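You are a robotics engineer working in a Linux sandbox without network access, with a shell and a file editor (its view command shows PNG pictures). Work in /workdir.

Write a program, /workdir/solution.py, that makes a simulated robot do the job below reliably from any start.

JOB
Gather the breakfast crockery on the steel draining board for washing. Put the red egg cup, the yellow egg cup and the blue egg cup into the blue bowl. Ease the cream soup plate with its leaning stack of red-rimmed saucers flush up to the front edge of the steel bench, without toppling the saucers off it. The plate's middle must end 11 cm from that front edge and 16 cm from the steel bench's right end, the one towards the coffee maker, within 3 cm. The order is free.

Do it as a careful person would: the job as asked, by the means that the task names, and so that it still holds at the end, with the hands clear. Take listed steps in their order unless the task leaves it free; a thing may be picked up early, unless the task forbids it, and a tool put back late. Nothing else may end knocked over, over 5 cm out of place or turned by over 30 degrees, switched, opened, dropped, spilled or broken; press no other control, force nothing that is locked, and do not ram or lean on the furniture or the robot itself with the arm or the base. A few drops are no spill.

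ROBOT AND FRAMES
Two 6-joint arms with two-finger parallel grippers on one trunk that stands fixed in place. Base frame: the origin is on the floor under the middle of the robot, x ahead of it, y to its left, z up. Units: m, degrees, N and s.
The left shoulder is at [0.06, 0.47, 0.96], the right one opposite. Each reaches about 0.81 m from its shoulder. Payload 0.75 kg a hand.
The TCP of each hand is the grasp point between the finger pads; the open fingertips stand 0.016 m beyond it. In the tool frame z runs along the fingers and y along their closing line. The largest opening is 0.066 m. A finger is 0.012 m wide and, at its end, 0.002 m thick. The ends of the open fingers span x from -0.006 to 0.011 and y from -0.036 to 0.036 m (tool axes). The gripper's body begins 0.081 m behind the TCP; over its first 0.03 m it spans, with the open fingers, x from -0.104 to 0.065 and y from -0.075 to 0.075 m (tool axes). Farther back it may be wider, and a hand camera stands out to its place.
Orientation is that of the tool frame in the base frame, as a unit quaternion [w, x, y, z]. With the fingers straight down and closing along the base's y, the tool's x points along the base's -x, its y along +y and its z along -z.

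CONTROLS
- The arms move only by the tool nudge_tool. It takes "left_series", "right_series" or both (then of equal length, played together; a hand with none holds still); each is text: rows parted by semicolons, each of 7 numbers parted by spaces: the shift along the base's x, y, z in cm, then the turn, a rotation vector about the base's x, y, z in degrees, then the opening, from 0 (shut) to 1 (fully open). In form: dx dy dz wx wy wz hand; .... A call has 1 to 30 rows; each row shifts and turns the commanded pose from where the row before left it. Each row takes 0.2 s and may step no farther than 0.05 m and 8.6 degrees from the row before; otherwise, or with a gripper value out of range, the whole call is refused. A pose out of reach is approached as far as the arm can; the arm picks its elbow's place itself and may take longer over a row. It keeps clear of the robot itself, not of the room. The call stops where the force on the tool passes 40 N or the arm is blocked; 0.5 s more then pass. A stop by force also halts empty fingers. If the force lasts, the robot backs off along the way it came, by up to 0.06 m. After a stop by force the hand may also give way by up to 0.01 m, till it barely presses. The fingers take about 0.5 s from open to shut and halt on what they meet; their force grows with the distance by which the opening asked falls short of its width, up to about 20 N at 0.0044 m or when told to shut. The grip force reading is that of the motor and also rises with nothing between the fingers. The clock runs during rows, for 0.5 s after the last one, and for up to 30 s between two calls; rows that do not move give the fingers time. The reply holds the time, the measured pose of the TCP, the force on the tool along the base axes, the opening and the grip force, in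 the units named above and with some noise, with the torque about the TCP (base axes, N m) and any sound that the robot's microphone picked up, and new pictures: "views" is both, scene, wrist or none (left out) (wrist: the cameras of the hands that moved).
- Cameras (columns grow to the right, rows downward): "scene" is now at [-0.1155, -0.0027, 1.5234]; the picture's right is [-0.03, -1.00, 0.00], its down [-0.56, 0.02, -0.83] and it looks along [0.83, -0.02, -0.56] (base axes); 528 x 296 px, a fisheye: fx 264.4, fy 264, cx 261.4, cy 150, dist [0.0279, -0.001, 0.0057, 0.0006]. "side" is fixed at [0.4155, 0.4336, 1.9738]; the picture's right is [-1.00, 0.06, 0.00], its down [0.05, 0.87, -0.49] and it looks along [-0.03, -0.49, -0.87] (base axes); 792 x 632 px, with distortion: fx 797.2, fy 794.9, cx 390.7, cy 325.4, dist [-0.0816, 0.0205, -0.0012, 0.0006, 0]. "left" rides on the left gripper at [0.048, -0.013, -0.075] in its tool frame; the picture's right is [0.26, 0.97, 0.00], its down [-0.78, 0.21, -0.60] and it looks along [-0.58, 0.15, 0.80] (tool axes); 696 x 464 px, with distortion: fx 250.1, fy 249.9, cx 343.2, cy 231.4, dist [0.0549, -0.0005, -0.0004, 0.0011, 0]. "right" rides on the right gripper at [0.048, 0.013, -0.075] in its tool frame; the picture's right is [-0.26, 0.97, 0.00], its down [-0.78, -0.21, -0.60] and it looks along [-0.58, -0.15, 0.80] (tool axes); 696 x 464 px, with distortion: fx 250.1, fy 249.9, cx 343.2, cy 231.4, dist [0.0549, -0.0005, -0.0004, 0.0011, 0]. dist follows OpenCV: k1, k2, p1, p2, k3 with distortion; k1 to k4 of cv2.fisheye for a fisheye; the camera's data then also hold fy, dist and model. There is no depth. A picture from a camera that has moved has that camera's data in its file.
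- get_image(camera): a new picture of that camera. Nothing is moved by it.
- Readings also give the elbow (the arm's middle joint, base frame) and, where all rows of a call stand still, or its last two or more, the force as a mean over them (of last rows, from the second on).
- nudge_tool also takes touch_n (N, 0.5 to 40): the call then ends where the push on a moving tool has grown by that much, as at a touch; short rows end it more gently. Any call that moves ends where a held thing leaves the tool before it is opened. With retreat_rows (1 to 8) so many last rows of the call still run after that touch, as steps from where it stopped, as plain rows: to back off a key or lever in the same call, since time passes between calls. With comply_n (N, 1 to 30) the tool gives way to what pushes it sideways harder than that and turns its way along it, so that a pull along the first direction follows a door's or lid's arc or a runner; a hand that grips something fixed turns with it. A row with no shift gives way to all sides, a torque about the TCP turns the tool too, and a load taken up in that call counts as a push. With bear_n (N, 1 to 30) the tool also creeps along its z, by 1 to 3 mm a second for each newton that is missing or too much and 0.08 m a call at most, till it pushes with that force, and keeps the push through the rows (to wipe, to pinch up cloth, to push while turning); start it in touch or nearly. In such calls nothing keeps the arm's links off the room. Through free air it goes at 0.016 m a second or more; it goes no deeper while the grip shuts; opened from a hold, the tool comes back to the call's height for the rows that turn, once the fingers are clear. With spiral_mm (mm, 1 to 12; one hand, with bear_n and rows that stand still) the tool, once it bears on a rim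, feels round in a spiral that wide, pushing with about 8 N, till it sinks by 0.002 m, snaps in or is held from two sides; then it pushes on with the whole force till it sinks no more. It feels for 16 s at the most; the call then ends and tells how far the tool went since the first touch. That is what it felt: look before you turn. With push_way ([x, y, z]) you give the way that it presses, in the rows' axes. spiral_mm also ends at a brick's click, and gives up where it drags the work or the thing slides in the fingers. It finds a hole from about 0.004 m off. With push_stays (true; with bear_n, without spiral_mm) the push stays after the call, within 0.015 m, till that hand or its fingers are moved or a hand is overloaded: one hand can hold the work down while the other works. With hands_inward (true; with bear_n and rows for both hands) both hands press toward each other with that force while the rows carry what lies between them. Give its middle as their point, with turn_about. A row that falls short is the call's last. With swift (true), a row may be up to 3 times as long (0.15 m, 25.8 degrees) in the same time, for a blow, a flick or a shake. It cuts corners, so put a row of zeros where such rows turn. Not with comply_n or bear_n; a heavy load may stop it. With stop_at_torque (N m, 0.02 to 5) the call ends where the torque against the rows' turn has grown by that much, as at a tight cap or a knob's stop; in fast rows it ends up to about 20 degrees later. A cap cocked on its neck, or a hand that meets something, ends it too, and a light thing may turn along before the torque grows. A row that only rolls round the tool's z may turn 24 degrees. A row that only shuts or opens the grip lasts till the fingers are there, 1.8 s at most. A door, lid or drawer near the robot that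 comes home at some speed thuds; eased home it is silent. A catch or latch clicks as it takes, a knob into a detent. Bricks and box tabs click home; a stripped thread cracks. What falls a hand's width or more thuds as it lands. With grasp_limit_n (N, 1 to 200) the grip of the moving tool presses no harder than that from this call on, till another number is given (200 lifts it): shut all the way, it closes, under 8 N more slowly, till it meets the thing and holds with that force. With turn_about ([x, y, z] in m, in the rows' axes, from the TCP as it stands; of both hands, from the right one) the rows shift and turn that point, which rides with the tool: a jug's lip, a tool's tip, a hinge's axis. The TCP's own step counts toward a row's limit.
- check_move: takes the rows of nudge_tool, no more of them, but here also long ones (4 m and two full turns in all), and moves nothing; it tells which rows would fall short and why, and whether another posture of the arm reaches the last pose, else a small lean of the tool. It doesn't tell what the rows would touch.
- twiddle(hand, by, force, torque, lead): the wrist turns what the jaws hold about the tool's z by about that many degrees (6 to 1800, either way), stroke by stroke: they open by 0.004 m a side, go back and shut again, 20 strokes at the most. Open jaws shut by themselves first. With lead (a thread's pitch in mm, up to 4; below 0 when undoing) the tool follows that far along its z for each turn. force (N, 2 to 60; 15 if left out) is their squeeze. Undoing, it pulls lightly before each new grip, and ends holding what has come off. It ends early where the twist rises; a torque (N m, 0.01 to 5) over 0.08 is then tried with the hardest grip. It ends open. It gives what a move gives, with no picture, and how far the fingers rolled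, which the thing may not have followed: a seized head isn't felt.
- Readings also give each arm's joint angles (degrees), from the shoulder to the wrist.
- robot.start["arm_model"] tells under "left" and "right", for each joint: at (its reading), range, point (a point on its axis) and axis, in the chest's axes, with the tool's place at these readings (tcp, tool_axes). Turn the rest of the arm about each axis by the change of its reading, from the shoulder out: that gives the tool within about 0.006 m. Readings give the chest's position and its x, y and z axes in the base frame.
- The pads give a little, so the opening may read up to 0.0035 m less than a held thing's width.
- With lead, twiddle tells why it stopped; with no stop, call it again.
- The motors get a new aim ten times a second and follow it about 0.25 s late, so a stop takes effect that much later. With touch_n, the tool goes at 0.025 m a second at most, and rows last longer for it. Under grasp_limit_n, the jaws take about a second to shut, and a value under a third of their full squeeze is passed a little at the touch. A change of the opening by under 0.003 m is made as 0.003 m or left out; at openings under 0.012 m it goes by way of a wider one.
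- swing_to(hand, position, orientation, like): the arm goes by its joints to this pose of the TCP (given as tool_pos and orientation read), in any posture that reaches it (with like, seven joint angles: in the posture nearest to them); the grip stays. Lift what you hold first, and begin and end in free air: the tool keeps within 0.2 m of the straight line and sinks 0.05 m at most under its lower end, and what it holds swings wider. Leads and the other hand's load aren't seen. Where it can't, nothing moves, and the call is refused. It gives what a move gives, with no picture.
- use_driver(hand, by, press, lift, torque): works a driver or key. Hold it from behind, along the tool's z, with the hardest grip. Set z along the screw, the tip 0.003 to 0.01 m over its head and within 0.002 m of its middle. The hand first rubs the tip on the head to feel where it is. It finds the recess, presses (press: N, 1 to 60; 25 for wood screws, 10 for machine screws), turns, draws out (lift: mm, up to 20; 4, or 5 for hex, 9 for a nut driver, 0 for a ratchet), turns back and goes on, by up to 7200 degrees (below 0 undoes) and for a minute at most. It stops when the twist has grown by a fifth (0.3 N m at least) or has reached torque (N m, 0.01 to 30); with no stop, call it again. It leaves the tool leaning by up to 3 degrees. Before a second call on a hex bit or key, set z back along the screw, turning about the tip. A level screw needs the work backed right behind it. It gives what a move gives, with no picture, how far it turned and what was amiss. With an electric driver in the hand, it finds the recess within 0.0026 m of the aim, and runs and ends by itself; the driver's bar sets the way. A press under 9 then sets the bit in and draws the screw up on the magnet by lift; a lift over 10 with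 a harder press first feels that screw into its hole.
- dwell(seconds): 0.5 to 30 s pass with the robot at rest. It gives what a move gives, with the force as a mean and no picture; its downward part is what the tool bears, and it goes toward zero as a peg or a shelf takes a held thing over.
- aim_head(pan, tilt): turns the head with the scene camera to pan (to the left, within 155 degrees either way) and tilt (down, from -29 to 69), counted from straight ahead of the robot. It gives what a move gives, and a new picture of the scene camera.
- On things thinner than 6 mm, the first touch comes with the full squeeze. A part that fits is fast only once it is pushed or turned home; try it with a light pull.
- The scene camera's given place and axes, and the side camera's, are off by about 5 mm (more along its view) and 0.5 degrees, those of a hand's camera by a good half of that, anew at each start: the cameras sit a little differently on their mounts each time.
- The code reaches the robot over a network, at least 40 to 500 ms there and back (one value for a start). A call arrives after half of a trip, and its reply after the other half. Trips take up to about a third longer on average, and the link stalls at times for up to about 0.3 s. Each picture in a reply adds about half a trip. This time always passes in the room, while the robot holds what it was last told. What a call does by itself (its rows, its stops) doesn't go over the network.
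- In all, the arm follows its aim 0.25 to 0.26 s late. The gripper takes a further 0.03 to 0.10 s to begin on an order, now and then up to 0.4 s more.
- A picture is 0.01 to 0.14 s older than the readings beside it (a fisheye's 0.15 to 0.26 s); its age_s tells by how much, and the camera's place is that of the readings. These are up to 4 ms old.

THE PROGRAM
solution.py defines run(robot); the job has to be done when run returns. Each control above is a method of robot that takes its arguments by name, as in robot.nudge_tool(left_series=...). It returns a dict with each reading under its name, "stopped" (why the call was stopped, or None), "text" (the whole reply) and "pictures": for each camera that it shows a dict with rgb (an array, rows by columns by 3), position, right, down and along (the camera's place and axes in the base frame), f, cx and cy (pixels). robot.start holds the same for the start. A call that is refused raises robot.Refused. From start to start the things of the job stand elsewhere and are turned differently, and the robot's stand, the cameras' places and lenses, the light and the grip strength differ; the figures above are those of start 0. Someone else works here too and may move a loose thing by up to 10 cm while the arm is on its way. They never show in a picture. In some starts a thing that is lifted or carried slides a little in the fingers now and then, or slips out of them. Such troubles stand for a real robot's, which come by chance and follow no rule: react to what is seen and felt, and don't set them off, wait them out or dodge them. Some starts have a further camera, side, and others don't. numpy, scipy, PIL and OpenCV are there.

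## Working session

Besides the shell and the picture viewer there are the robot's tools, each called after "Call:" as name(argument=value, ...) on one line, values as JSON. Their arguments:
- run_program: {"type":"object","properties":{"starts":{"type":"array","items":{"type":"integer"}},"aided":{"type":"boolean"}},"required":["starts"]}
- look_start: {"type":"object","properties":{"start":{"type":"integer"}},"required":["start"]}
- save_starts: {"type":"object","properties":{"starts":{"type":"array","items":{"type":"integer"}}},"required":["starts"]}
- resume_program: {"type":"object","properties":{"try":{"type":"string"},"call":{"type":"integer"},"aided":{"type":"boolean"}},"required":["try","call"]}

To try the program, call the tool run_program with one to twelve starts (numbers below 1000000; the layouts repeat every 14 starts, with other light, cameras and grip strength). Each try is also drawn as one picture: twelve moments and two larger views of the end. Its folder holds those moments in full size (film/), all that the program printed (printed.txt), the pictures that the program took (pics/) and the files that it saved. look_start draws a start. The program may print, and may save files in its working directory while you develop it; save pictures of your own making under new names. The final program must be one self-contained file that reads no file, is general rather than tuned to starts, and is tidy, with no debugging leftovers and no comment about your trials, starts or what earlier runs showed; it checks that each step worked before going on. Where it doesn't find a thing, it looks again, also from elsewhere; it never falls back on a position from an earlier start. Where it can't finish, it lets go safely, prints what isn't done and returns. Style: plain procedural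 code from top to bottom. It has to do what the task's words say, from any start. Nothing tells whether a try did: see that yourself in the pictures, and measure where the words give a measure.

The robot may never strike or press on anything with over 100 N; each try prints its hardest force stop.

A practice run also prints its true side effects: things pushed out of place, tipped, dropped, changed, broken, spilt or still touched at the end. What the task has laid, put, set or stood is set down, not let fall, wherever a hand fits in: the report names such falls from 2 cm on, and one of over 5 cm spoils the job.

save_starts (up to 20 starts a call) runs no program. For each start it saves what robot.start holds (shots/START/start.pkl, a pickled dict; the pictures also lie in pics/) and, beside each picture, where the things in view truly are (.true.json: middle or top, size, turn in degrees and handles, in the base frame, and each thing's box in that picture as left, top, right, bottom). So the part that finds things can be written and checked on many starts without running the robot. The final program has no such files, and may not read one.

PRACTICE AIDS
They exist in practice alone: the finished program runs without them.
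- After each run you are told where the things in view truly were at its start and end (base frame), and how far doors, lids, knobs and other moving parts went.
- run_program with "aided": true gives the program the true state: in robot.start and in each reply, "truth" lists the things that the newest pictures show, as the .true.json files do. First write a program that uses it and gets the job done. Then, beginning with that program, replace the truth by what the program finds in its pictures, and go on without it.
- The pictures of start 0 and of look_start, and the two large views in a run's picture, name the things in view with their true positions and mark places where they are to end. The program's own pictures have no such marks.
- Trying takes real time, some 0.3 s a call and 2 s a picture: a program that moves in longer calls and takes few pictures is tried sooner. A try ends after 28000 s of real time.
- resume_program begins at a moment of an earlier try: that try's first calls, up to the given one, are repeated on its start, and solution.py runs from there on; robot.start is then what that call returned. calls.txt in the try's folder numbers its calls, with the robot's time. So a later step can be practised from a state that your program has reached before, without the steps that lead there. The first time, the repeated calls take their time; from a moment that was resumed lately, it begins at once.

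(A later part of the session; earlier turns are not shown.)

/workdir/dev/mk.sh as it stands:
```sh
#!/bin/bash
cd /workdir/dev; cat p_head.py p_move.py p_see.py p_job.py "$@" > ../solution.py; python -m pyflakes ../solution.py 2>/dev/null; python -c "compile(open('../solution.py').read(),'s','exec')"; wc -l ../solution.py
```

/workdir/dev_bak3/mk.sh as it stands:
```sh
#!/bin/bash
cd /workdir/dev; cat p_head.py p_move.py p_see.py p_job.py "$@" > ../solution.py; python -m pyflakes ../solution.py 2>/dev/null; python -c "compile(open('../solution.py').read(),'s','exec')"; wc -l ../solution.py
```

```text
truly, at the end (base frame, m): egg cup middle [0.555, 0.141, 0.95], turned -80.0 degrees; bowl middle [0.553, 0.107, 0.932], turned 177.0 degrees; egg cup middle [0.571, 0.104, 0.928], turned -145.0 degrees; egg cup middle [0.53, 0.103, 0.937], turned 96.0 degrees; soup plate middle [0.36, -0.092, 0.92], turned -94.0 degrees; steel draining board top [0.45, -0.03, 0.9], turned -90.0 degrees; filter holder middle [0.344, -0.521, 1.15], turned -116.0 degrees; coffee maker water arm with the filter lid middle [0.365, -0.5, 1.228], turned to 0.0 degrees (shut 0.0, open 75.0); coffee maker switch middle [0.424, -0.336, 1.01], turned to -0.0 degrees (shut 0.0, open 24.0); coffee jug middle [0.346, -0.528, 1.024], turned -104.0 degrees; coffee maker middle [0.404, -0.455, 1.076], turned -136.0 degrees; saucer middle [0.37, -0.1, 0.925], turned -89.0 degrees; saucer middle [0.365, -0.096, 0.916], turned -90.0 degrees; coffee maker tank lid middle [0.526, -0.438, 1.274], turned to 100.0 degrees (shut 0.0, open 105.0); dishwasher power button middle [0.246, -0.333, 0.757], slid to -0.0 (shut 0.0, open 0.004); dishwasher start button middle [0.246, -0.405, 0.757], slid to -0.0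 (shut 0.0, open 0.004)
truly, parts that move: coffee maker switch turns from 0 (shut) to 24 (open) degrees: -0 at the start, -0 to -0 on the way, -0 at the end; pull-out bread board slides from 0 (shut) to 320 (open) mm: 0 at the start, 0 to 0 on the way, 0 at the end; coffee maker water arm with the filter lid turns from 0 (shut) to 75 (open) degrees: 0 at the start, 0 to 0 on the way, 0 at the end; coffee maker tank lid turns from 0 (shut) to 105 (open) degrees: 100 at the start, 100 to 100 on the way, 100 at the end; dishwasher power button slides from 0 (shut) to 4 (open) mm: -0 at the start, -0 to -0 on the way, -0 at the end; dishwasher start button slides from 0 (shut) to 4 (open) mm: -0 at the start, -0 to -0 on the way, -0 at the end; kettle switch turns from 0 (shut) to 14 (open) degrees: 0 at the start, 0 to 0 on the way, 0 at the end; top sink bench drawer slides from 0 (shut) to 380 (open) mm: 0 at the start, 0 to 0 on the way, 0 at the end
Done.

start 116: the program ran to its end; ended at 248 s after 135 calls; force stops 0; side effects: none; picture: runs/018_start116/film.png
truly, at the start (base frame, m): egg cup middle [0.426, -0.251, 0.92], turned 109.0 degrees; bowl middle [0.645, 0.075, 0.932], turned 10.0 degrees; egg cup middle [0.52, 0.086, 0.92], turned -15.0 degrees; egg cup middle [0.38, -0.041, 0.92], turned -153.0 degrees; soup plate middle [0.6, -0.15, 0.92], turned -90.0 degrees; steel draining board top [0.55, -0.08, 0.9], turned -90.0 degrees; coffee maker switch middle [0.524, -0.386, 1.01], turned to -0.0 degrees (shut 0.0, open 24.0); saucer middle [0.605, -0.161, 0.925], turned -90.0 degrees; saucer middle [0.6, -0.156, 0.916], turned -90.0 degrees; small jar middle [0.43, -0.378, 0.851], turned -90.0 degrees; coffee maker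 middle [0.504, -0.505, 1.076], turned -136.0 degrees; filter holder middle [0.444, -0.571, 1.15], turned -116.0 degrees; coffee maker water arm with the filter lid middle [0.465, -0.55, 1.228], turned to 0.0 degrees (shut 0.0, open 75.0); pull-out bread board middle [0.591, -0.097, 0.836], slid to 0.0 (shut 0.0, open 0.32); coffee jug middle [0.446, -0.578, 1.024], turned -104.0 degrees; dishwasher power button middle [0.346, -0.383, 0.757], slid to -0.0 (shut 0.0, open 0.004)
truly, at the end (base frame, m): egg cup middle [0.612, 0.061, 0.939], turned 152.0 degrees; bowl middle [0.629, 0.081, 0.932], turned 19.0 degrees; egg cup middle [0.651, 0.076, 0.93], turned -7.0 degrees; egg cup middle [0.62, 0.104, 0.939], turned -114.0 degrees; soup plate middle [0.447, -0.141, 0.92], turned -91.0 degrees; steel draining board top [0.55, -0.08, 0.9], turned -90.0 degrees; filter holder middle [0.444, -0.571, 1.15], turned -116.0 degrees; coffee maker water arm with the filter lid middle [0.465, -0.55, 1.228], turned to 0.0 degrees (shut 0.0, open 75.0); coffee maker switch middle [0.524, -0.386, 1.01], turned to -0.0 degrees (shut 0.0, open 24.0); coffee jug middle [0.446, -0.578, 1.024], turned -104.0 degrees; small jar middle [0.43, -0.378, 0.851], turned -90.0 degrees; saucer middle [0.456, -0.151, 0.925], turned -89.0 degrees; saucer middle [0.451, -0.146, 0.916], turned -89.0 degrees; coffee maker middle [0.504, -0.505, 1.076], turned -136.0 degrees; dishwasher power button middle [0.346, -0.383, 0.757], slid to -0.0 (shut 0.0, open 0.004)
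truly, parts that move: coffee maker switch turns from 0 (shut) to 24 (open) degrees: -0 at the start, -0 to -0 on the way, -0 at the end; coffee maker water arm with the filter lid turns from 0 (shut) to 75 (open) degrees: 0 at the start, 0 to 0 on the way, 0 at the end; pull-out bread board slides from 0 (shut) to 320 (open) mm: 0 at the start, 0 to 0 on the way, 0 at the end; dishwasher power button slides from 0 (shut) to 4 (open) mm: -0 at the start, -0 to -0 on the way, -0 at the end; top sink bench drawer slides from 0 (shut) to 380 (open) mm: 0 at the start, 0 to 0 on the way, 0 at the end; second sink bench drawer slides from 0 (shut) to 380 (open) mm: 0 at the start, 0 to 0 on the way, 0 at the end; tap spout turns from -50 (shut) to 50 (open) degrees: 18 at the start, 18 to 18 on the way, 18 at the end; tap lever turns from 0 (shut) to 25 (open) degrees: -0 at the start, -0 to -0 on the way, -0 at the end
Done.

start 117: the program ran to its end; ended at 339 s after 215 calls; force stops 0; side effects: none; picture: runs/018_start117/film.png
truly, at the start (base frame, m): egg cup middle [0.421, -0.229, 0.92], turned -179.0 degrees; bowl middle [0.565, 0.06, 0.932], turned -86.0 degrees; egg cup middle [0.439, 0.095, 0.92], turned -16.0 degrees; egg cup middle [0.372, -0.032, 0.92], turned -157.0 degrees; soup plate middle [0.6, -0.15, 0.92], turned -90.0 degrees; steel draining board top [0.55, -0.08, 0.9], turned -90.0 degrees; coffee maker switch middle [0.524, -0.386, 1.01], turned to -0.0 degrees (shut 0.0, open 24.0); small jar middle [0.43, -0.378, 0.851], turned -90.0 degrees; filter holder middle [0.444, -0.571, 1.15], turned -116.0 degrees; coffee maker middle [0.504, -0.505, 1.076], turned -136.0 degrees; coffee maker water arm with the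 filter lid middle [0.465, -0.55, 1.228], turned to 0.0 degrees (shut 0.0, open 75.0); saucer middle [0.605, -0.161, 0.925], turned -90.0 degrees; saucer middle [0.6, -0.156, 0.916], turned -90.0 degrees; coffee jug middle [0.446, -0.578, 1.024], turned -104.0 degrees; dishwasher power button middle [0.346, -0.383, 0.757], slid to -0.0 (shut 0.0, open 0.004)
truly, at the end (base frame, m): egg cup middle [0.612, 0.065, 0.94], turned -141.0 degrees; bowl middle [0.598, 0.043, 0.932], turned -88.0 degrees; egg cup middle [0.614, 0.024, 0.931], turned 17.0 degrees; egg cup middle [0.573, 0.047, 0.935], turned -118.0 degrees; soup plate middle [0.443, -0.142, 0.92], turned -92.0 degrees; steel draining board top [0.55, -0.08, 0.9], turned -90.0 degrees; filter holder middle [0.444, -0.571, 1.15], turned -116.0 degrees; coffee maker water arm with the filter lid middle [0.465, -0.55, 1.228], turned to 0.0 degrees (shut 0.0, open 75.0); coffee maker switch middle [0.524, -0.386, 1.01], turned to -0.0 degrees (shut 0.0, open 24.0); coffee jug middle [0.446, -0.578, 1.024], turned -104.0 degrees; small jar middle [0.43, -0.378, 0.851], turned -90.0 degrees; saucer middle [0.45, -0.143, 0.924], turned -81.0 degrees; saucer middle [0.447, -0.141, 0.916], turned -82.0 degrees; coffee maker middle [0.504, -0.505, 1.076], turned -136.0 degrees; dishwasher power button middle [0.346, -0.383, 0.757], slid to -0.0 (shut 0.0, open 0.004)
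truly, parts that move: coffee maker switch turns from 0 (shut) to 24 (open) degrees: -0 at the start, -0 to -0 on the way, -0 at the end; coffee maker water arm with the filter lid turns from 0 (shut) to 75 (open) degrees: 0 at the start, 0 to 0 on the way, 0 at the end; dishwasher power button slides from 0 (shut) to 4 (open) mm: -0 at the start, -0 to -0 on the way, -0 at the end; pull-out bread board slides from 0 (shut) to 320 (open) mm: 0 at the start, 0 to 0 on the way, 0 at the end; top sink bench drawer slides from 0 (shut) to 380 (open) mm: 0 at the start, 0 to 0 on the way, 0 at the end; second sink bench drawer slides from 0 (shut) to 380 (open) mm: 0 at the start, 0 to 0 on the way, 0 at the end; dishwasher start button slides from 0 (shut) to 4 (open) mm: -0 at the start, -0 to -0 on the way, -0 at the end
Setback: the red egg cup is not where it was
Setback: the red egg cup does not get down into the bowl
Done.

start 118: the program ran to its end; ended at 377 s after 210 calls; force stops 0; side effects: none; picture: runs/018_start118/film.png
truly, at the start (base frame, m): egg cup middle [0.414, -0.16, 0.92], turned -127.0 degrees; bowl middle [0.588, 0.014, 0.932], turned 141.0 degrees; egg cup middle [0.43, 0.026, 0.92], turned -71.0 degrees; egg cup middle [0.406, -0.072, 0.92], turned 74.0 degrees; soup plate middle [0.6, -0.2, 0.92], turned -90.0 degrees; steel draining board top [0.55, -0.13, 0.9], turned -90.0 degrees; coffee maker switch middle [0.524, -0.436, 1.01], turned to -0.0 degrees (shut 0.0, open 24.0); saucer middle [0.605, -0.211, 0.925], turned -90.0 degrees; saucer middle [0.6, -0.206, 0.916], turned -90.0 degrees; small jar middle [0.43, -0.428, 0.851], turned -90.0 degrees; coffee maker middle [0.504, -0.555, 1.076], turned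 -136.0 degrees; pull-out bread board middle [0.591, -0.147, 0.836], slid to 0.0 (shut 0.0, open 0.32); filter holder middle [0.444, -0.621, 1.15], turned -116.0 degrees; coffee maker water arm with the filter lid middle [0.465, -0.6, 1.228], turned to 0.0 degrees (shut 0.0, open 75.0)
truly, at the end (base frame, m): egg cup middle [0.609, -0.003, 0.946], turned -111.0 degrees; bowl middle [0.578, -0.004, 0.932], turned 136.0 degrees; egg cup middle [0.564, -0.023, 0.937], turned 9.0 degrees; egg cup middle [0.574, 0.017, 0.93], turned 66.0 degrees; soup plate middle [0.448, -0.189, 0.92], turned -90.0 degrees; steel draining board top [0.55, -0.13, 0.9], turned -90.0 degrees; saucer middle [0.456, -0.199, 0.925], turned -91.0 degrees; saucer middle [0.451, -0.194, 0.916], turned -91.0 degrees; coffee maker switch middle [0.524, -0.436, 1.01], turned to -0.0 degrees (shut 0.0, open 24.0); filter holder middle [0.444, -0.621, 1.15], turned -116.0 degrees; coffee maker water arm with the filter lid middle [0.465, -0.6, 1.228], turned to 0.0 degrees (shut 0.0, open 75.0); small jar middle [0.43, -0.428, 0.851], turned -90.0 degrees; coffee jug middle [0.446, -0.628, 1.024], turned -104.0 degrees; coffee maker middle [0.504, -0.555, 1.076], turned -136.0 degrees
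truly, parts that move: coffee maker switch turns from 0 (shut) to 24 (open) degrees: -0 at the start, -0 to -0 on the way, -0 at the end; pull-out bread board slides from 0 (shut) to 320 (open) mm: 0 at the start, 0 to 0 on the way, 0 at the end; coffee maker water arm with the filter lid turns from 0 (shut) to 75 (open) degrees: 0 at the start, 0 to 0 on the way, 0 at the end; dishwasher power button slides from 0 (shut) to 4 (open) mm: -0 at the start, -0 to -0 on the way, -0 at the end; top sink bench drawer slides from 0 (shut) to 380 (open) mm: 0 at the start, 0 to 0 on the way, 0 at the end; second sink bench drawer slides from 0 (shut) to 380 (open) mm: 0 at the start, 0 to 0 on the way, 0 at the end; tap spout turns from -50 (shut) to 50 (open) degrees: 18 at the start, 18 to 18 on the way, 18 at the end; tap lever turns from 0 (shut) to 25 (open) degrees: -0 at the start, -0 to -0 on the way, -0 at the end
Setback: the red egg cup is not where it was
Done.

start 119: the program ran to its end; ended at 213 s after 121 calls; force stops 0; side effects: none; picture: runs/018_start119/film.png
truly, at the start (base frame, m): egg cup middle [0.341, -0.132, 0.92], turned 156.0 degrees; bowl middle [0.472, 0.133, 0.932], turned 88.0 degrees; egg cup middle [0.335, 0.123, 0.92], turned 13.0 degrees; egg cup middle [0.408, -0.053, 0.92], turned 94.0 degrees; soup plate middle [0.55, -0.1, 0.92], turned -90.0 degrees; steel draining board top [0.5, -0.03, 0.9], turned -90.0 degrees; coffee maker switch middle [0.474, -0.336, 1.01], turned to -0.0 degrees (shut 0.0, open 24.0); coffee maker middle [0.454, -0.455, 1.076], turned -136.0 degrees; saucer middle [0.555, -0.111, 0.925], turned -90.0 degrees; small jar middle [0.38, -0.328, 0.851], turned -90.0 degrees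; saucer middle [0.55, -0.106, 0.916], turned -90.0 degrees; filter holder middle [0.394, -0.521, 1.15], turned -116.0 degrees; coffee maker water arm with the filter lid middle [0.415, -0.5, 1.228], turned to 0.0 degrees (shut 0.0, open 75.0); coffee jug middle [0.396, -0.528, 1.024], turned -104.0 degrees; coffee maker tank lid middle [0.576, -0.438, 1.274], turned to 100.0 degrees (shut 0.0, open 105.0); pull-out bread board middle [0.541, -0.047, 0.836], slid to 0.0 (shut 0.0, open 0.32)
truly, at the end (base frame, m): egg cup middle [0.45, 0.09, 0.954], turned 171.0 degrees; bowl middle [0.467, 0.124, 0.932], turned 87.0 degrees; egg cup middle [0.487, 0.117, 0.93], turned 30.0 degrees; egg cup middle [0.447, 0.13, 0.933], turned 154.0 degrees; soup plate middle [0.393, -0.092, 0.92], turned -91.0 degrees; steel draining board top [0.5, -0.03, 0.9], turned -90.0 degrees; filter holder middle [0.394, -0.521, 1.15], turned -116.0 degrees; coffee maker water arm with the filter lid middle [0.415, -0.5, 1.228], turned to 0.0 degrees (shut 0.0, open 75.0); coffee jug middle [0.396, -0.528, 1.024], turned -104.0 degrees; coffee maker switch middle [0.474, -0.336, 1.01], turned to -0.0 degrees (shut 0.0, open 24.0); coffee maker middle [0.454, -0.455, 1.076], turned -136.0 degrees; small jar middle [0.38, -0.328, 0.851], turned -90.0 degrees; saucer middle [0.401, -0.102, 0.925], turned -91.0 degrees; saucer middle [0.397, -0.098, 0.916], turned -91.0 degrees; dishwasher power button middle [0.296, -0.333, 0.757], slid to -0.0 (shut 0.0, open 0.004); dishwasher start button middle [0.296, -0.405, 0.757], slid to -0.0 (shut 0.0, open 0.004)
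truly, parts that move: coffee maker switch turns from 0 (shut) to 24 (open) degrees: -0 at the start, -0 to -0 on the way, -0 at the end; coffee maker water arm with the filter lid turns from 0 (shut) to 75 (open) degrees: 0 at the start, 0 to 0 on the way, 0 at the end; coffee maker tank lid turns from 0 (shut) to 105 (open) degrees: 100 at the start, 100 to 100 on the way, 100 at the end; pull-out bread board slides from 0 (shut) to 320 (open) mm: 0 at the start, 0 to 0 on the way, 0 at the end; dishwasher power button slides from 0 (shut) to 4 (open) mm: -0 at the start, -0 to -0 on the way, -0 at the end; dishwasher start button slides from 0 (shut) to 4 (open) mm: -0 at the start, -0 to -0 on the way, -0 at the end; kettle switch turns from 0 (shut) to 14 (open) degrees: 0 at the start, 0 to 0 on the way, 0 at the end; top sink bench drawer slides from 0 (shut) to 380 (open) mm: 0 at the start, 0 to 0 on the way, 0 at the end
Done.

start 120: the program ran to its end; ended at 548 s after 418 calls; force stops 0; side effects: none; picture: runs/018_start120/film.png
truly, at the start (base frame, m): egg cup middle [0.325, -0.041, 0.92], turned 28.0 degrees; bowl middle [0.425, 0.097, 0.932], turned -94.0 degrees; egg cup middle [0.277, 0.134, 0.92], turned 80.0 degrees; egg cup middle [0.278, 0.061, 0.92], turned 44.0 degrees; soup plate middle [0.5, -0.1, 0.92], turned -90.0 degrees; steel draining board top [0.45, -0.03, 0.9], turned -90.0 degrees; coffee maker switch middle [0.424, -0.336, 1.01], turned to -0.0 degrees (shut 0.0, open 24.0); saucer middle [0.505, -0.111, 0.925], turned -90.0 degrees; saucer middle [0.5, -0.106, 0.916], turned -90.0 degrees; small jar middle [0.33, -0.328, 0.851], turned -90.0 degrees; coffee maker middle [0.404, -0.455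, 1.076], turned -136.0 degrees; coffee maker water arm with the filter lid middle [0.365, -0.5, 1.228], turned to 0.0 degrees (shut 0.0, open 75.0); filter holder middle [0.344, -0.521, 1.15], turned -116.0 degrees; pull-out bread board middle [0.491, -0.047, 0.836], slid to 0.0 (shut 0.0, open 0.32); lid middle [0.725, 0.16, 1.088], turned -70.0 degrees; coffee jug middle [0.346, -0.528, 1.024], turned -104.0 degrees
truly, at the end (base frame, m): egg cup middle [0.462, 0.129, 0.951], turned 48.0 degrees; bowl middle [0.437, 0.106, 0.932], turned -87.0 degrees; egg cup middle [0.447, 0.092, 0.927], turned 108.0 degrees; egg cup middle [0.42, 0.123, 0.938], turned 71.0 degrees; soup plate middle [0.341, -0.092, 0.92], turned -90.0 degrees; steel draining board top [0.45, -0.03, 0.9], turned -90.0 degrees; filter holder middle [0.344, -0.521, 1.15], turned -116.0 degrees; coffee maker water arm with the filter lid middle [0.365, -0.5, 1.228], turned to 0.0 degrees (shut 0.0, open 75.0); coffee maker switch middle [0.424, -0.336, 1.01], turned to -0.0 degrees (shut 0.0, open 24.0); coffee jug middle [0.346, -0.528, 1.024], turned -104.0 degrees; coffee maker middle [0.404, -0.455, 1.076], turned -136.0 degrees; saucer middle [0.347, -0.101, 0.925], turned -90.0 degrees; saucer middle [0.343, -0.096, 0.916], turned -90.0 degrees; coffee maker tank lid middle [0.526, -0.438, 1.274], turned to 100.0 degrees (shut 0.0, open 105.0); dishwasher power button middle [0.246, -0.333, 0.757], slid to -0.0 (shut 0.0, open 0.004); dishwasher start button middle [0.246, -0.405, 0.757], slid to -0.0 (shut 0.0, open 0.004)
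truly, parts that move: coffee maker switch turns from 0 (shut) to 24 (open) degrees: -0 at the start, -0 to -0 on the way, -0 at the end; coffee maker water arm with the filter lid turns from 0 (shut) to 75 (open) degrees: 0 at the start, 0 to 0 on the way, 0 at the end; pull-out bread board slides from 0 (shut) to 320 (open) mm: 0 at the start, 0 to 0 on the way, 0 at the end; coffee maker tank lid turns from 0 (shut) to 105 (open) degrees: 100 at the start, 100 to 100 on the way, 100 at the end; dishwasher power button slides from 0 (shut) to 4 (open) mm: -0 at the start, -0 to -0 on the way, -0 at the end; dishwasher start button slides from 0 (shut) to 4 (open) mm: -0 at the start, -0 to -0 on the way, -0 at the end; kettle switch turns from 0 (shut) to 14 (open) degrees: 0 at the start, 0 to 0 on the way, 0 at the end; top sink bench drawer slides from 0 (shut) to 380 (open) mm: 0 at the start, 0 to 0 on the way, 0 at the end
Setback: the fingers do not come to lie around the yellow egg cup
Setback: the fingers do not come to lie around the yellow egg cup
Setback: the fingers do not come to lie around the yellow egg cup
Setback: the fingers do not come to lie around the yellow egg cup
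Setback: the fingers do not come to lie around the yellow egg cup
Setback: the fingers do not come to lie around the yellow egg cup
Setback: the fingers do not come to lie around the yellow egg cup
Setback: the fingers do not come to lie around the yellow egg cup
Done.

start 121: the program ran to its end; ended at 239 s after 116 calls; force stops 0; side effects: none; picture: runs/018_start121/film.png
truly, at the start (base frame, m): egg cup middle [0.337, -0.098, 0.92], turned -121.0 degrees; bowl middle [0.529, 0.15, 0.932], turned 93.0 degrees; egg cup middle [0.381, 0.192, 0.92], turned -17.0 degrees; egg cup middle [0.397, -0.003, 0.92], turned 26.0 degrees; soup plate middle [0.55, -0.05, 0.92], turned -90.0 degrees; steel draining board top [0.5, 0.02, 0.9], turned -90.0 degrees; coffee maker switch middle [0.474, -0.286, 1.01], turned to -0.0 degrees (shut 0.0, open 24.0); small jar middle [0.38, -0.278, 0.851], turned -90.0 degrees; saucer middle [0.555, -0.061, 0.925], turned -90.0 degrees; saucer middle [0.55, -0.056, 0.916], turned -90.0 degrees; coffee maker middle [0.454, -0.405, 1.076], turned -136.0 degrees; filter holder middle [0.394, -0.471, 1.15], turned -116.0 degrees; coffee maker water arm with the filter lid middle [0.415, -0.45, 1.228], turned to 0.0 degrees (shut 0.0, open 75.0); coffee jug middle [0.396, -0.478, 1.024], turned -104.0 degrees; pull-out bread board middle [0.541, 0.003, 0.836], slid to 0.0 (shut 0.0, open 0.32); dishwasher power button middle [0.296, -0.283, 0.757], slid to -0.0 (shut 0.0, open 0.004)
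truly, at the end (base frame, m): egg cup middle [0.517, 0.109, 0.945], turned -96.0 degrees; bowl middle [0.523, 0.137, 0.932], turned 88.0 degrees; egg cup middle [0.54, 0.142, 0.927], turned -17.0 degrees; egg cup middle [0.499, 0.147, 0.939], turned 36.0 degrees; soup plate middle [0.395, -0.039, 0.92], turned -90.0 degrees; steel draining board top [0.5, 0.02, 0.9], turned -90.0 degrees; filter holder middle [0.394, -0.471, 1.15], turned -116.0 degrees; coffee maker water arm with the filter lid middle [0.415, -0.45, 1.228], turned to 0.0 degrees (shut 0.0, open 75.0); coffee jug middle [0.396, -0.478, 1.024], turned -104.0 degrees; coffee maker switch middle [0.474, -0.286, 1.01], turned to -0.0 degrees (shut 0.0, open 24.0); coffee maker middle [0.454, -0.405, 1.076], turned -136.0 degrees; coffee maker tank lid middle [0.576, -0.388, 1.274], turned to 100.0 degrees (shut 0.0, open 105.0); kettle switch middle [0.368, -0.382, 1.536], turned to 0.0 degrees (shut 0.0, open 14.0); dishwasher start button middle [0.296, -0.355, 0.757], slid to -0.0 (shut 0.0, open 0.004); dishwasher power button middle [0.296, -0.283, 0.757], slid to -0.0 (shut 0.0, open 0.004); saucer middle [0.402, -0.049, 0.925], turned -89.0 degrees
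truly, parts that move: coffee maker switch turns from 0 (shut) to 24 (open) degrees: -0 at the start, -0 to -0 on the way, -0 at the end; coffee maker water arm with the filter lid turns from 0 (shut) to 75 (open) degrees: 0 at the start, 0 to 0 on the way, 0 at the end; pull-out bread board slides from 0 (shut) to 320 (open) mm: 0 at the start, 0 to 0 on the way, 0 at the end; dishwasher power button slides from 0 (shut) to 4 (open) mm: -0 at the start, -0 to -0 on the way, -0 at the end; dishwasher start button slides from 0 (shut) to 4 (open) mm: -0 at the start, -0 to -0 on the way, -0 at the end; coffee maker tank lid turns from 0 (shut) to 105 (open) degrees: 100 at the start, 100 to 100 on the way, 100 at the end; kettle switch turns from 0 (shut) to 14 (open) degrees: 0 at the start, 0 to 0 on the way, 0 at the end; top sink bench drawer slides from 0 (shut) to 380 (open) mm: 0 at the start, 0 to 0 on the way, 0 at the end
Done.

start 122: the program ran to its end; ended at 264 s after 141 calls; force stops 0; side effects: none; picture: runs/018_start122/film.png
truly, at the start (base frame, m): egg cup middle [0.354, -0.152, 0.92], turned 106.0 degrees; bowl middle [0.621, 0.074, 0.932], turned 72.0 degrees; egg cup middle [0.487, 0.067, 0.92], turned -11.0 degrees; egg cup middle [0.368, -0.03, 0.92], turned -76.0 degrees; soup plate middle [0.55, -0.15, 0.92], turned -90.0 degrees; steel draining board top [0.5, -0.08, 0.9], turned -90.0 degrees; coffee maker switch middle [0.474, -0.386, 1.01], turned to -0.0 degrees (shut 0.0, open 24.0); saucer middle [0.555, -0.161, 0.925], turned -90.0 degrees; saucer middle [0.55, -0.156, 0.916], turned -90.0 degrees; small jar middle [0.38, -0.378, 0.851], turned -90.0 degrees; coffee maker middle [0.454, -0.505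, 1.076], turned -136.0 degrees; filter holder middle [0.394, -0.571, 1.15], turned -116.0 degrees; coffee maker water arm with the filter lid middle [0.415, -0.55, 1.228], turned to 0.0 degrees (shut 0.0, open 75.0); pull-out bread board middle [0.541, -0.097, 0.836], slid to 0.0 (shut 0.0, open 0.32); coffee jug middle [0.396, -0.578, 1.024], turned -104.0 degrees; coffee maker tank lid middle [0.576, -0.488, 1.274], turned to 100.0 degrees (shut 0.0, open 105.0)
truly, at the end (base frame, m): egg cup middle [0.598, 0.038, 0.962], turned 137.0 degrees; bowl middle [0.617, 0.073, 0.932], turned 75.0 degrees; egg cup middle [0.595, 0.084, 0.937], turned -3.0 degrees; egg cup middle [0.631, 0.064, 0.926], turned -40.0 degrees; soup plate middle [0.398, -0.142, 0.92], turned -91.0 degrees; steel draining board top [0.5, -0.08, 0.9], turned -90.0 degrees; filter holder middle [0.394, -0.571, 1.15], turned -116.0 degrees; coffee maker water arm with the filter lid middle [0.415, -0.55, 1.228], turned to 0.0 degrees (shut 0.0, open 75.0); coffee maker switch middle [0.474, -0.386, 1.01], turned to -0.0 degrees (shut 0.0, open 24.0); coffee jug middle [0.396, -0.578, 1.024], turned -104.0 degrees; small jar middle [0.38, -0.378, 0.851], turned -90.0 degrees; saucer middle [0.406, -0.145, 0.924], turned -83.0 degrees; saucer middle [0.403, -0.143, 0.917], turned -84.0 degrees; coffee maker middle [0.454, -0.505, 1.076], turned -136.0 degrees; dishwasher power button middle [0.296, -0.383, 0.757], slid to -0.0 (shut 0.0, open 0.004); dishwasher start button middle [0.296, -0.455, 0.757], slid to -0.0 (shut 0.0, open 0.004)
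truly, parts that move: coffee maker switch turns from 0 (shut) to 24 (open) degrees: -0 at the start, -0 to -0 on the way, -0 at the end; coffee maker water arm with the filter lid turns from 0 (shut) to 75 (open) degrees: 0 at the start, 0 to 0 on the way, 0 at the end; pull-out bread board slides from 0 (shut) to 320 (open) mm: 0 at the start, 0 to 0 on the way, 0 at the end; coffee maker tank lid turns from 0 (shut) to 105 (open) degrees: 100 at the start, 100 to 100 on the way, 100 at the end; dishwasher power button slides from 0 (shut) to 4 (open) mm: -0 at the start, -0 to -0 on the way, -0 at the end; dishwasher start button slides from 0 (shut) to 4 (open) mm: -0 at the start, -0 to -0 on the way, -0 at the end; top sink bench drawer slides from 0 (shut) to 380 (open) mm: 0 at the start, 0 to 0 on the way, 0 at the end; second sink bench drawer slides from 0 (shut) to 380 (open) mm: 0 at the start, 0 to 0 on the way, 0 at the end
Done.

start 123: the program ran to its end; ended at 300 s after 144 calls; force stops 0; side effects: none; picture: runs/018_start123/film.png
truly, at the start (base frame, m): egg cup middle [0.34, -0.259, 0.92], turned -143.0 degrees; bowl middle [0.504, 0.085, 0.932], turned -178.0 degrees; egg cup middle [0.322, 0.094, 0.92], turned 155.0 degrees; egg cup middle [0.389, -0.117, 0.92], turned -105.0 degrees; soup plate middle [0.55, -0.15, 0.92], turned -90.0 degrees; steel draining board top [0.5, -0.08, 0.9], turned -90.0 degrees; coffee maker switch middle [0.474, -0.386, 1.01], turned to -0.0 degrees (shut 0.0, open 24.0); saucer middle [0.555, -0.161, 0.925], turned -90.0 degrees; saucer middle [0.55, -0.156, 0.916], turned -90.0 degrees; coffee maker middle [0.454, -0.505, 1.076], turned -136.0 degrees; small jar middle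 [0.38, -0.378, 0.851], turned -90.0 degrees; coffee maker water arm with the filter lid middle [0.415, -0.55, 1.228], turned to 0.0 degrees (shut 0.0, open 75.0); filter holder middle [0.394, -0.571, 1.15], turned -116.0 degrees; coffee maker tank lid middle [0.576, -0.488, 1.274], turned to 100.0 degrees (shut 0.0, open 105.0); coffee jug middle [0.396, -0.578, 1.024], turned -104.0 degrees; pull-out bread board middle [0.541, -0.097, 0.836], slid to 0.0 (shut 0.0, open 0.32)
truly, at the end (base frame, m): egg cup middle [0.526, 0.127, 0.947], turned -139.0 degrees; bowl middle [0.513, 0.098, 0.932], turned 177.0 degrees; egg cup middle [0.527, 0.084, 0.928], turned 160.0 degrees; egg cup middle [0.491, 0.105, 0.938], turned -89.0 degrees; soup plate middle [0.397, -0.144, 0.92], turned -92.0 degrees; steel draining board top [0.5, -0.08, 0.9], turned -90.0 degrees; filter holder middle [0.394, -0.571, 1.15], turned -116.0 degrees; coffee maker water arm with the filter lid middle [0.415, -0.55, 1.228], turned to 0.0 degrees (shut 0.0, open 75.0); coffee maker switch middle [0.474, -0.386, 1.01], turned to -0.0 degrees (shut 0.0, open 24.0); coffee jug middle [0.396, -0.578, 1.024], turned -104.0 degrees; saucer middle [0.405, -0.147, 0.924], turned -83.0 degrees; small jar middle [0.38, -0.378, 0.851], turned -90.0 degrees; saucer middle [0.402, -0.144, 0.916], turned -83.0 degrees; coffee maker middle [0.454, -0.505, 1.076], turned -136.0 degrees; dishwasher power button middle [0.296, -0.383, 0.757], slid to -0.0 (shut 0.0, open 0.004); dishwasher start button middle [0.296, -0.455, 0.757], slid to -0.0 (shut 0.0, open 0.004)
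truly, parts that move: coffee maker switch turns from 0 (shut) to 24 (open) degrees: -0 at the start, -0 to -0 on the way, -0 at the end; coffee maker water arm with the filter lid turns from 0 (shut) to 75 (open) degrees: 0 at the start, 0 to 0 on the way, 0 at the end; coffee maker tank lid turns from 0 (shut) to 105 (open) degrees: 100 at the start, 100 to 100 on the way, 100 at the end; pull-out bread board slides from 0 (shut) to 320 (open) mm: 0 at the start, 0 to 0 on the way, 0 at the end; dishwasher power button slides from 0 (shut) to 4 (open) mm: -0 at the start, -0 to -0 on the way, -0 at the end; dishwasher start button slides from 0 (shut) to 4 (open) mm: -0 at the start, -0 to -0 on the way, -0 at the end; top sink bench drawer slides from 0 (shut) to 380 (open) mm: 0 at the start, 0 to 0 on the way, 0 at the end; second sink bench drawer slides from 0 (shut) to 380 (open) mm: 0 at the start, 0 to 0 on the way, 0 at the end
Done.
```

```bash
cd /workdir; cp solution.py /workdir/dev/final_v1.py.txt; cd dev; ./mk.sh hook.py; ls ../runs/018_start120/pics | head -5; ls ../runs/018_start120/pics | wc -l
```

```text
1125 ../solution.py
000_left.json
000_left.png
000_right.json
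000_right.png
000_scene.json
316
```

Call:
run_program(starts=[117,118,120,122], aided=true)

```text
start 117: the program ran to its end; ended at 238 s after 139 calls; force stops 0; side effects: none; picture: runs/019_start117/film.png
truly, at the start (base frame, m): egg cup middle [0.421, -0.229, 0.92], turned -179.0 degrees; bowl middle [0.565, 0.06, 0.932], turned -86.0 degrees; egg cup middle [0.439, 0.095, 0.92], turned -16.0 degrees; egg cup middle [0.372, -0.032, 0.92], turned -157.0 degrees; soup plate middle [0.6, -0.15, 0.92], turned -90.0 degrees; steel draining board top [0.55, -0.08, 0.9], turned -90.0 degrees; coffee maker switch middle [0.524, -0.386, 1.01], turned to -0.0 degrees (shut 0.0, open 24.0); small jar middle [0.43, -0.378, 0.851], turned -90.0 degrees; filter holder middle [0.444, -0.571, 1.15], turned -116.0 degrees; coffee maker middle [0.504, -0.505, 1.076], turned -136.0 degrees; coffee maker water arm with the filter lid middle [0.465, -0.55, 1.228], turned to 0.0 degrees (shut 0.0, open 75.0); saucer middle [0.605, -0.161, 0.925], turned -90.0 degrees; saucer middle [0.6, -0.156, 0.916], turned -90.0 degrees; coffee jug middle [0.446, -0.578, 1.024], turned -104.0 degrees; dishwasher power button middle [0.346, -0.383, 0.757], slid to -0.0 (shut 0.0, open 0.004)
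truly, at the end (base frame, m): egg cup middle [0.545, 0.03, 0.942], turned -135.0 degrees; bowl middle [0.561, 0.053, 0.932], turned -88.0 degrees; egg cup middle [0.58, 0.051, 0.929], turned -17.0 degrees; egg cup middle [0.546, 0.074, 0.939], turned -129.0 degrees; soup plate middle [0.442, -0.14, 0.92], turned -93.0 degrees; steel draining board top [0.55, -0.08, 0.9], turned -90.0 degrees; filter holder middle [0.444, -0.571, 1.15], turned -116.0 degrees; coffee maker water arm with the filter lid middle [0.465, -0.55, 1.228], turned to 0.0 degrees (shut 0.0, open 75.0); coffee maker switch middle [0.524, -0.386, 1.01], turned to -0.0 degrees (shut 0.0, open 24.0); coffee jug middle [0.446, -0.578, 1.024], turned -104.0 degrees; small jar middle [0.43, -0.378, 0.851], turned -90.0 degrees; saucer middle [0.448, -0.142, 0.924], turned -82.0 degrees; saucer middle [0.446, -0.14, 0.916], turned -82.0 degrees; coffee maker middle [0.504, -0.505, 1.076], turned -136.0 degrees; dishwasher power button middle [0.346, -0.383, 0.757], slid to -0.0 (shut 0.0, open 0.004)
truly, parts that move: coffee maker switch turns from 0 (shut) to 24 (open) degrees: -0 at the start, -0 to -0 on the way, -0 at the end; coffee maker water arm with the filter lid turns from 0 (shut) to 75 (open) degrees: 0 at the start, 0 to 0 on the way, 0 at the end; dishwasher power button slides from 0 (shut) to 4 (open) mm: -0 at the start, -0 to -0 on the way, -0 at the end; pull-out bread board slides from 0 (shut) to 320 (open) mm: 0 at the start, 0 to 0 on the way, 0 at the end; top sink bench drawer slides from 0 (shut) to 380 (open) mm: 0 at the start, 0 to 0 on the way, 0 at the end; second sink bench drawer slides from 0 (shut) to 380 (open) mm: 0 at the start, 0 to 0 on the way, 0 at the end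; dishwasher start button slides from 0 (shut) to 4 (open) mm: -0 at the start, -0 to -0 on the way, -0 at the end
Done.

start 118: the program ran to its end; ended at 246 s after 142 calls; force stops 0; side effects: none; picture: runs/019_start118/film.png
truly, at the start (base frame, m): egg cup middle [0.414, -0.16, 0.92], turned -127.0 degrees; bowl middle [0.588, 0.014, 0.932], turned 141.0 degrees; egg cup middle [0.43, 0.026, 0.92], turned -71.0 degrees; egg cup middle [0.406, -0.072, 0.92], turned 74.0 degrees; soup plate middle [0.6, -0.2, 0.92], turned -90.0 degrees; steel draining board top [0.55, -0.13, 0.9], turned -90.0 degrees; coffee maker switch middle [0.524, -0.436, 1.01], turned to -0.0 degrees (shut 0.0, open 24.0); saucer middle [0.605, -0.211, 0.925], turned -90.0 degrees; saucer middle [0.6, -0.206, 0.916], turned -90.0 degrees; small jar middle [0.43, -0.428, 0.851], turned -90.0 degrees; coffee maker middle [0.504, -0.555, 1.076], turned -136.0 degrees; pull-out bread board middle [0.591, -0.147, 0.836], slid to 0.0 (shut 0.0, open 0.32); filter holder middle [0.444, -0.621, 1.15], turned -116.0 degrees; coffee maker water arm with the filter lid middle [0.465, -0.6, 1.228], turned to 0.0 degrees (shut 0.0, open 75.0)
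truly, at the end (base frame, m): egg cup middle [0.596, 0.051, 0.957], turned -103.0 degrees; bowl middle [0.58, 0.016, 0.932], turned 144.0 degrees; egg cup middle [0.592, 0.008, 0.924], turned -53.0 degrees; egg cup middle [0.558, 0.033, 0.941], turned 93.0 degrees; soup plate middle [0.449, -0.188, 0.92], turned -90.0 degrees; steel draining board top [0.55, -0.13, 0.9], turned -90.0 degrees; saucer middle [0.457, -0.198, 0.925], turned -91.0 degrees; saucer middle [0.453, -0.194, 0.916], turned -91.0 degrees; coffee maker switch middle [0.524, -0.436, 1.01], turned to -0.0 degrees (shut 0.0, open 24.0); filter holder middle [0.444, -0.621, 1.15], turned -116.0 degrees; coffee maker water arm with the filter lid middle [0.465, -0.6, 1.228], turned to 0.0 degrees (shut 0.0, open 75.0); small jar middle [0.43, -0.428, 0.851], turned -90.0 degrees; coffee jug middle [0.446, -0.628, 1.024], turned -104.0 degrees; coffee maker middle [0.504, -0.555, 1.076], turned -136.0 degrees; dishwasher power button middle [0.346, -0.433, 0.757], slid to -0.0 (shut 0.0, open 0.004)
truly, parts that move: coffee maker switch turns from 0 (shut) to 24 (open) degrees: -0 at the start, -0 to -0 on the way, -0 at the end; pull-out bread board slides from 0 (shut) to 320 (open) mm: 0 at the start, 0 to 0 on the way, 0 at the end; coffee maker water arm with the filter lid turns from 0 (shut) to 75 (open) degrees: 0 at the start, 0 to 0 on the way, 0 at the end; dishwasher power button slides from 0 (shut) to 4 (open) mm: -0 at the start, -0 to -0 on the way, -0 at the end; top sink bench drawer slides from 0 (shut) to 380 (open) mm: 0 at the start, 0 to 0 on the way, 0 at the end; second sink bench drawer slides from 0 (shut) to 380 (open) mm: 0 at the start, 0 to 0 on the way, 0 at the end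; tap spout turns from -50 (shut) to 50 (open) degrees: 18 at the start, 18 to 18 on the way, 18 at the end; tap lever turns from 0 (shut) to 25 (open) degrees: -0 at the start, -0 to -0 on the way, -0 at the end
Done.

start 120: the program ran to its end; ended at 353 s after 288 calls; force stops 0; side effects: none; picture: runs/019_start120/film.png
truly, at the start (base frame, m): egg cup middle [0.325, -0.041, 0.92], turned 28.0 degrees; bowl middle [0.425, 0.097, 0.932], turned -94.0 degrees; egg cup middle [0.277, 0.134, 0.92], turned 80.0 degrees; egg cup middle [0.278, 0.061, 0.92], turned 44.0 degrees; soup plate middle [0.5, -0.1, 0.92], turned -90.0 degrees; steel draining board top [0.45, -0.03, 0.9], turned -90.0 degrees; coffee maker switch middle [0.424, -0.336, 1.01], turned to -0.0 degrees (shut 0.0, open 24.0); saucer middle [0.505, -0.111, 0.925], turned -90.0 degrees; saucer middle [0.5, -0.106, 0.916], turned -90.0 degrees; small jar middle [0.33, -0.328, 0.851], turned -90.0 degrees; coffee maker middle [0.404, -0.455, 1.076], turned -136.0 degrees; coffee maker water arm with the filter lid middle [0.365, -0.5, 1.228], turned to 0.0 degrees (shut 0.0, open 75.0); filter holder middle [0.344, -0.521, 1.15], turned -116.0 degrees; pull-out bread board middle [0.491, -0.047, 0.836], slid to 0.0 (shut 0.0, open 0.32); lid middle [0.725, 0.16, 1.088], turned -70.0 degrees; coffee jug middle [0.346, -0.528, 1.024], turned -104.0 degrees
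truly, at the end (base frame, m): egg cup middle [0.325, -0.041, 0.92], turned 28.0 degrees; bowl middle [0.425, 0.097, 0.932], turned -94.0 degrees; egg cup middle [0.434, 0.091, 0.924], turned 95.0 degrees; egg cup middle [0.283, 0.065, 0.92], turned 46.0 degrees; soup plate middle [0.5, -0.1, 0.92], turned -90.0 degrees; steel draining board top [0.45, -0.03, 0.9], turned -90.0 degrees; filter holder middle [0.344, -0.521, 1.15], turned -116.0 degrees; coffee maker water arm with the filter lid middle [0.365, -0.5, 1.228], turned to 0.0 degrees (shut 0.0, open 75.0); coffee jug middle [0.346, -0.528, 1.024], turned -104.0 degrees; coffee maker switch middle [0.424, -0.336, 1.01], turned to -0.0 degrees (shut 0.0, open 24.0); coffee maker middle [0.404, -0.455, 1.076], turned -136.0 degrees; small jar middle [0.33, -0.328, 0.851], turned -90.0 degrees; coffee maker tank lid middle [0.526, -0.438, 1.274], turned to 100.0 degrees (shut 0.0, open 105.0); dishwasher power button middle [0.246, -0.333, 0.757], slid to -0.0 (shut 0.0, open 0.004); dishwasher start button middle [0.246, -0.405, 0.757], slid to -0.0 (shut 0.0, open 0.004); kettle switch middle [0.318, -0.432, 1.536], turned to 0.0 degrees (shut 0.0, open 14.0)
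truly, parts that move: coffee maker switch turns from 0 (shut) to 24 (open) degrees: -0 at the start, -0 to -0 on the way, -0 at the end; coffee maker water arm with the filter lid turns from 0 (shut) to 75 (open) degrees: 0 at the start, 0 to 0 on the way, 0 at the end; pull-out bread board slides from 0 (shut) to 320 (open) mm: 0 at the start, 0 to 0 on the way, 0 at the end; coffee maker tank lid turns from 0 (shut) to 105 (open) degrees: 100 at the start, 100 to 100 on the way, 100 at the end; dishwasher power button slides from 0 (shut) to 4 (open) mm: -0 at the start, -0 to -0 on the way, -0 at the end; dishwasher start button slides from 0 (shut) to 4 (open) mm: -0 at the start, -0 to -0 on the way, -0 at the end; kettle switch turns from 0 (shut) to 14 (open) degrees: 0 at the start, 0 to 0 on the way, 0 at the end; top sink bench drawer slides from 0 (shut) to 380 (open) mm: 0 at the start, 0 to 0 on the way, 0 at the end
Setback: the fingers do not come to lie around the yellow egg cup
Setback: the fingers do not come to lie around the yellow egg cup
Setback: the fingers do not come to lie around the yellow egg cup
Setback: the yellow egg cup is not where it was
Setback: the fingers do not come to lie around the yellow egg cup
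Setback: the fingers do not come to lie around the yellow egg cup
Setback: the fingers do not come to lie around the yellow egg cup
Setback: the fingers do not come to lie around the yellow egg cup
Setback: the yellow egg cup is not where it was
Not done: the yellow egg cup is not in the bowl; the blue egg cup is not in the bowl; the plate is not at the bench's front edge

start 122: the program ran to its end; ended at 271 s after 150 calls; force stops 0; side effects: none; picture: runs/019_start122/film.png
truly, at the start (base frame, m): egg cup middle [0.354, -0.152, 0.92], turned 106.0 degrees; bowl middle [0.621, 0.074, 0.932], turned 72.0 degrees; egg cup middle [0.487, 0.067, 0.92], turned -11.0 degrees; egg cup middle [0.368, -0.03, 0.92], turned -76.0 degrees; soup plate middle [0.55, -0.15, 0.92], turned -90.0 degrees; steel draining board top [0.5, -0.08, 0.9], turned -90.0 degrees; coffee maker switch middle [0.474, -0.386, 1.01], turned to -0.0 degrees (shut 0.0, open 24.0); saucer middle [0.555, -0.161, 0.925], turned -90.0 degrees; saucer middle [0.55, -0.156, 0.916], turned -90.0 degrees; small jar middle [0.38, -0.378, 0.851], turned -90.0 degrees; coffee maker middle [0.454, -0.505, 1.076], turned -136.0 degrees; filter holder middle [0.394, -0.571, 1.15], turned -116.0 degrees; coffee maker water arm with the filter lid middle [0.415, -0.55, 1.228], turned to 0.0 degrees (shut 0.0, open 75.0); pull-out bread board middle [0.541, -0.097, 0.836], slid to 0.0 (shut 0.0, open 0.32); coffee jug middle [0.396, -0.578, 1.024], turned -104.0 degrees; coffee maker tank lid middle [0.576, -0.488, 1.274], turned to 100.0 degrees (shut 0.0, open 105.0)
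truly, at the end (base frame, m): egg cup middle [0.633, 0.108, 0.957], turned 129.0 degrees; bowl middle [0.617, 0.073, 0.932], turned 75.0 degrees; egg cup middle [0.594, 0.088, 0.941], turned -4.0 degrees; egg cup middle [0.63, 0.067, 0.924], turned -49.0 degrees; soup plate middle [0.397, -0.14, 0.92], turned -92.0 degrees; steel draining board top [0.5, -0.08, 0.9], turned -90.0 degrees; filter holder middle [0.394, -0.571, 1.15], turned -116.0 degrees; coffee maker water arm with the filter lid middle [0.415, -0.55, 1.228], turned to 0.0 degrees (shut 0.0, open 75.0); coffee maker switch middle [0.474, -0.386, 1.01], turned to -0.0 degrees (shut 0.0, open 24.0); coffee jug middle [0.396, -0.578, 1.024], turned -104.0 degrees; small jar middle [0.38, -0.378, 0.851], turned -90.0 degrees; saucer middle [0.405, -0.143, 0.924], turned -83.0 degrees; saucer middle [0.402, -0.141, 0.916], turned -83.0 degrees; coffee maker middle [0.454, -0.505, 1.076], turned -136.0 degrees; dishwasher power button middle [0.296, -0.383, 0.757], slid to -0.0 (shut 0.0, open 0.004); dishwasher start button middle [0.296, -0.455, 0.757], slid to -0.0 (shut 0.0, open 0.004)
truly, parts that move: coffee maker switch turns from 0 (shut) to 24 (open) degrees: -0 at the start, -0 to -0 on the way, -0 at the end; coffee maker water arm with the filter lid turns from 0 (shut) to 75 (open) degrees: 0 at the start, 0 to 0 on the way, 0 at the end; pull-out bread board slides from 0 (shut) to 320 (open) mm: 0 at the start, 0 to 0 on the way, 0 at the end; coffee maker tank lid turns from 0 (shut) to 105 (open) degrees: 100 at the start, 100 to 100 on the way, 100 at the end; dishwasher power button slides from 0 (shut) to 4 (open) mm: -0 at the start, -0 to -0 on the way, -0 at the end; dishwasher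 start button slides from 0 (shut) to 4 (open) mm: -0 at the start, -0 to -0 on the way, -0 at the end; top sink bench drawer slides from 0 (shut) to 380 (open) mm: 0 at the start, 0 to 0 on the way, 0 at the end; second sink bench drawer slides from 0 (shut) to 380 (open) mm: 0 at the start, 0 to 0 on the way, 0 at the end
Done.
```

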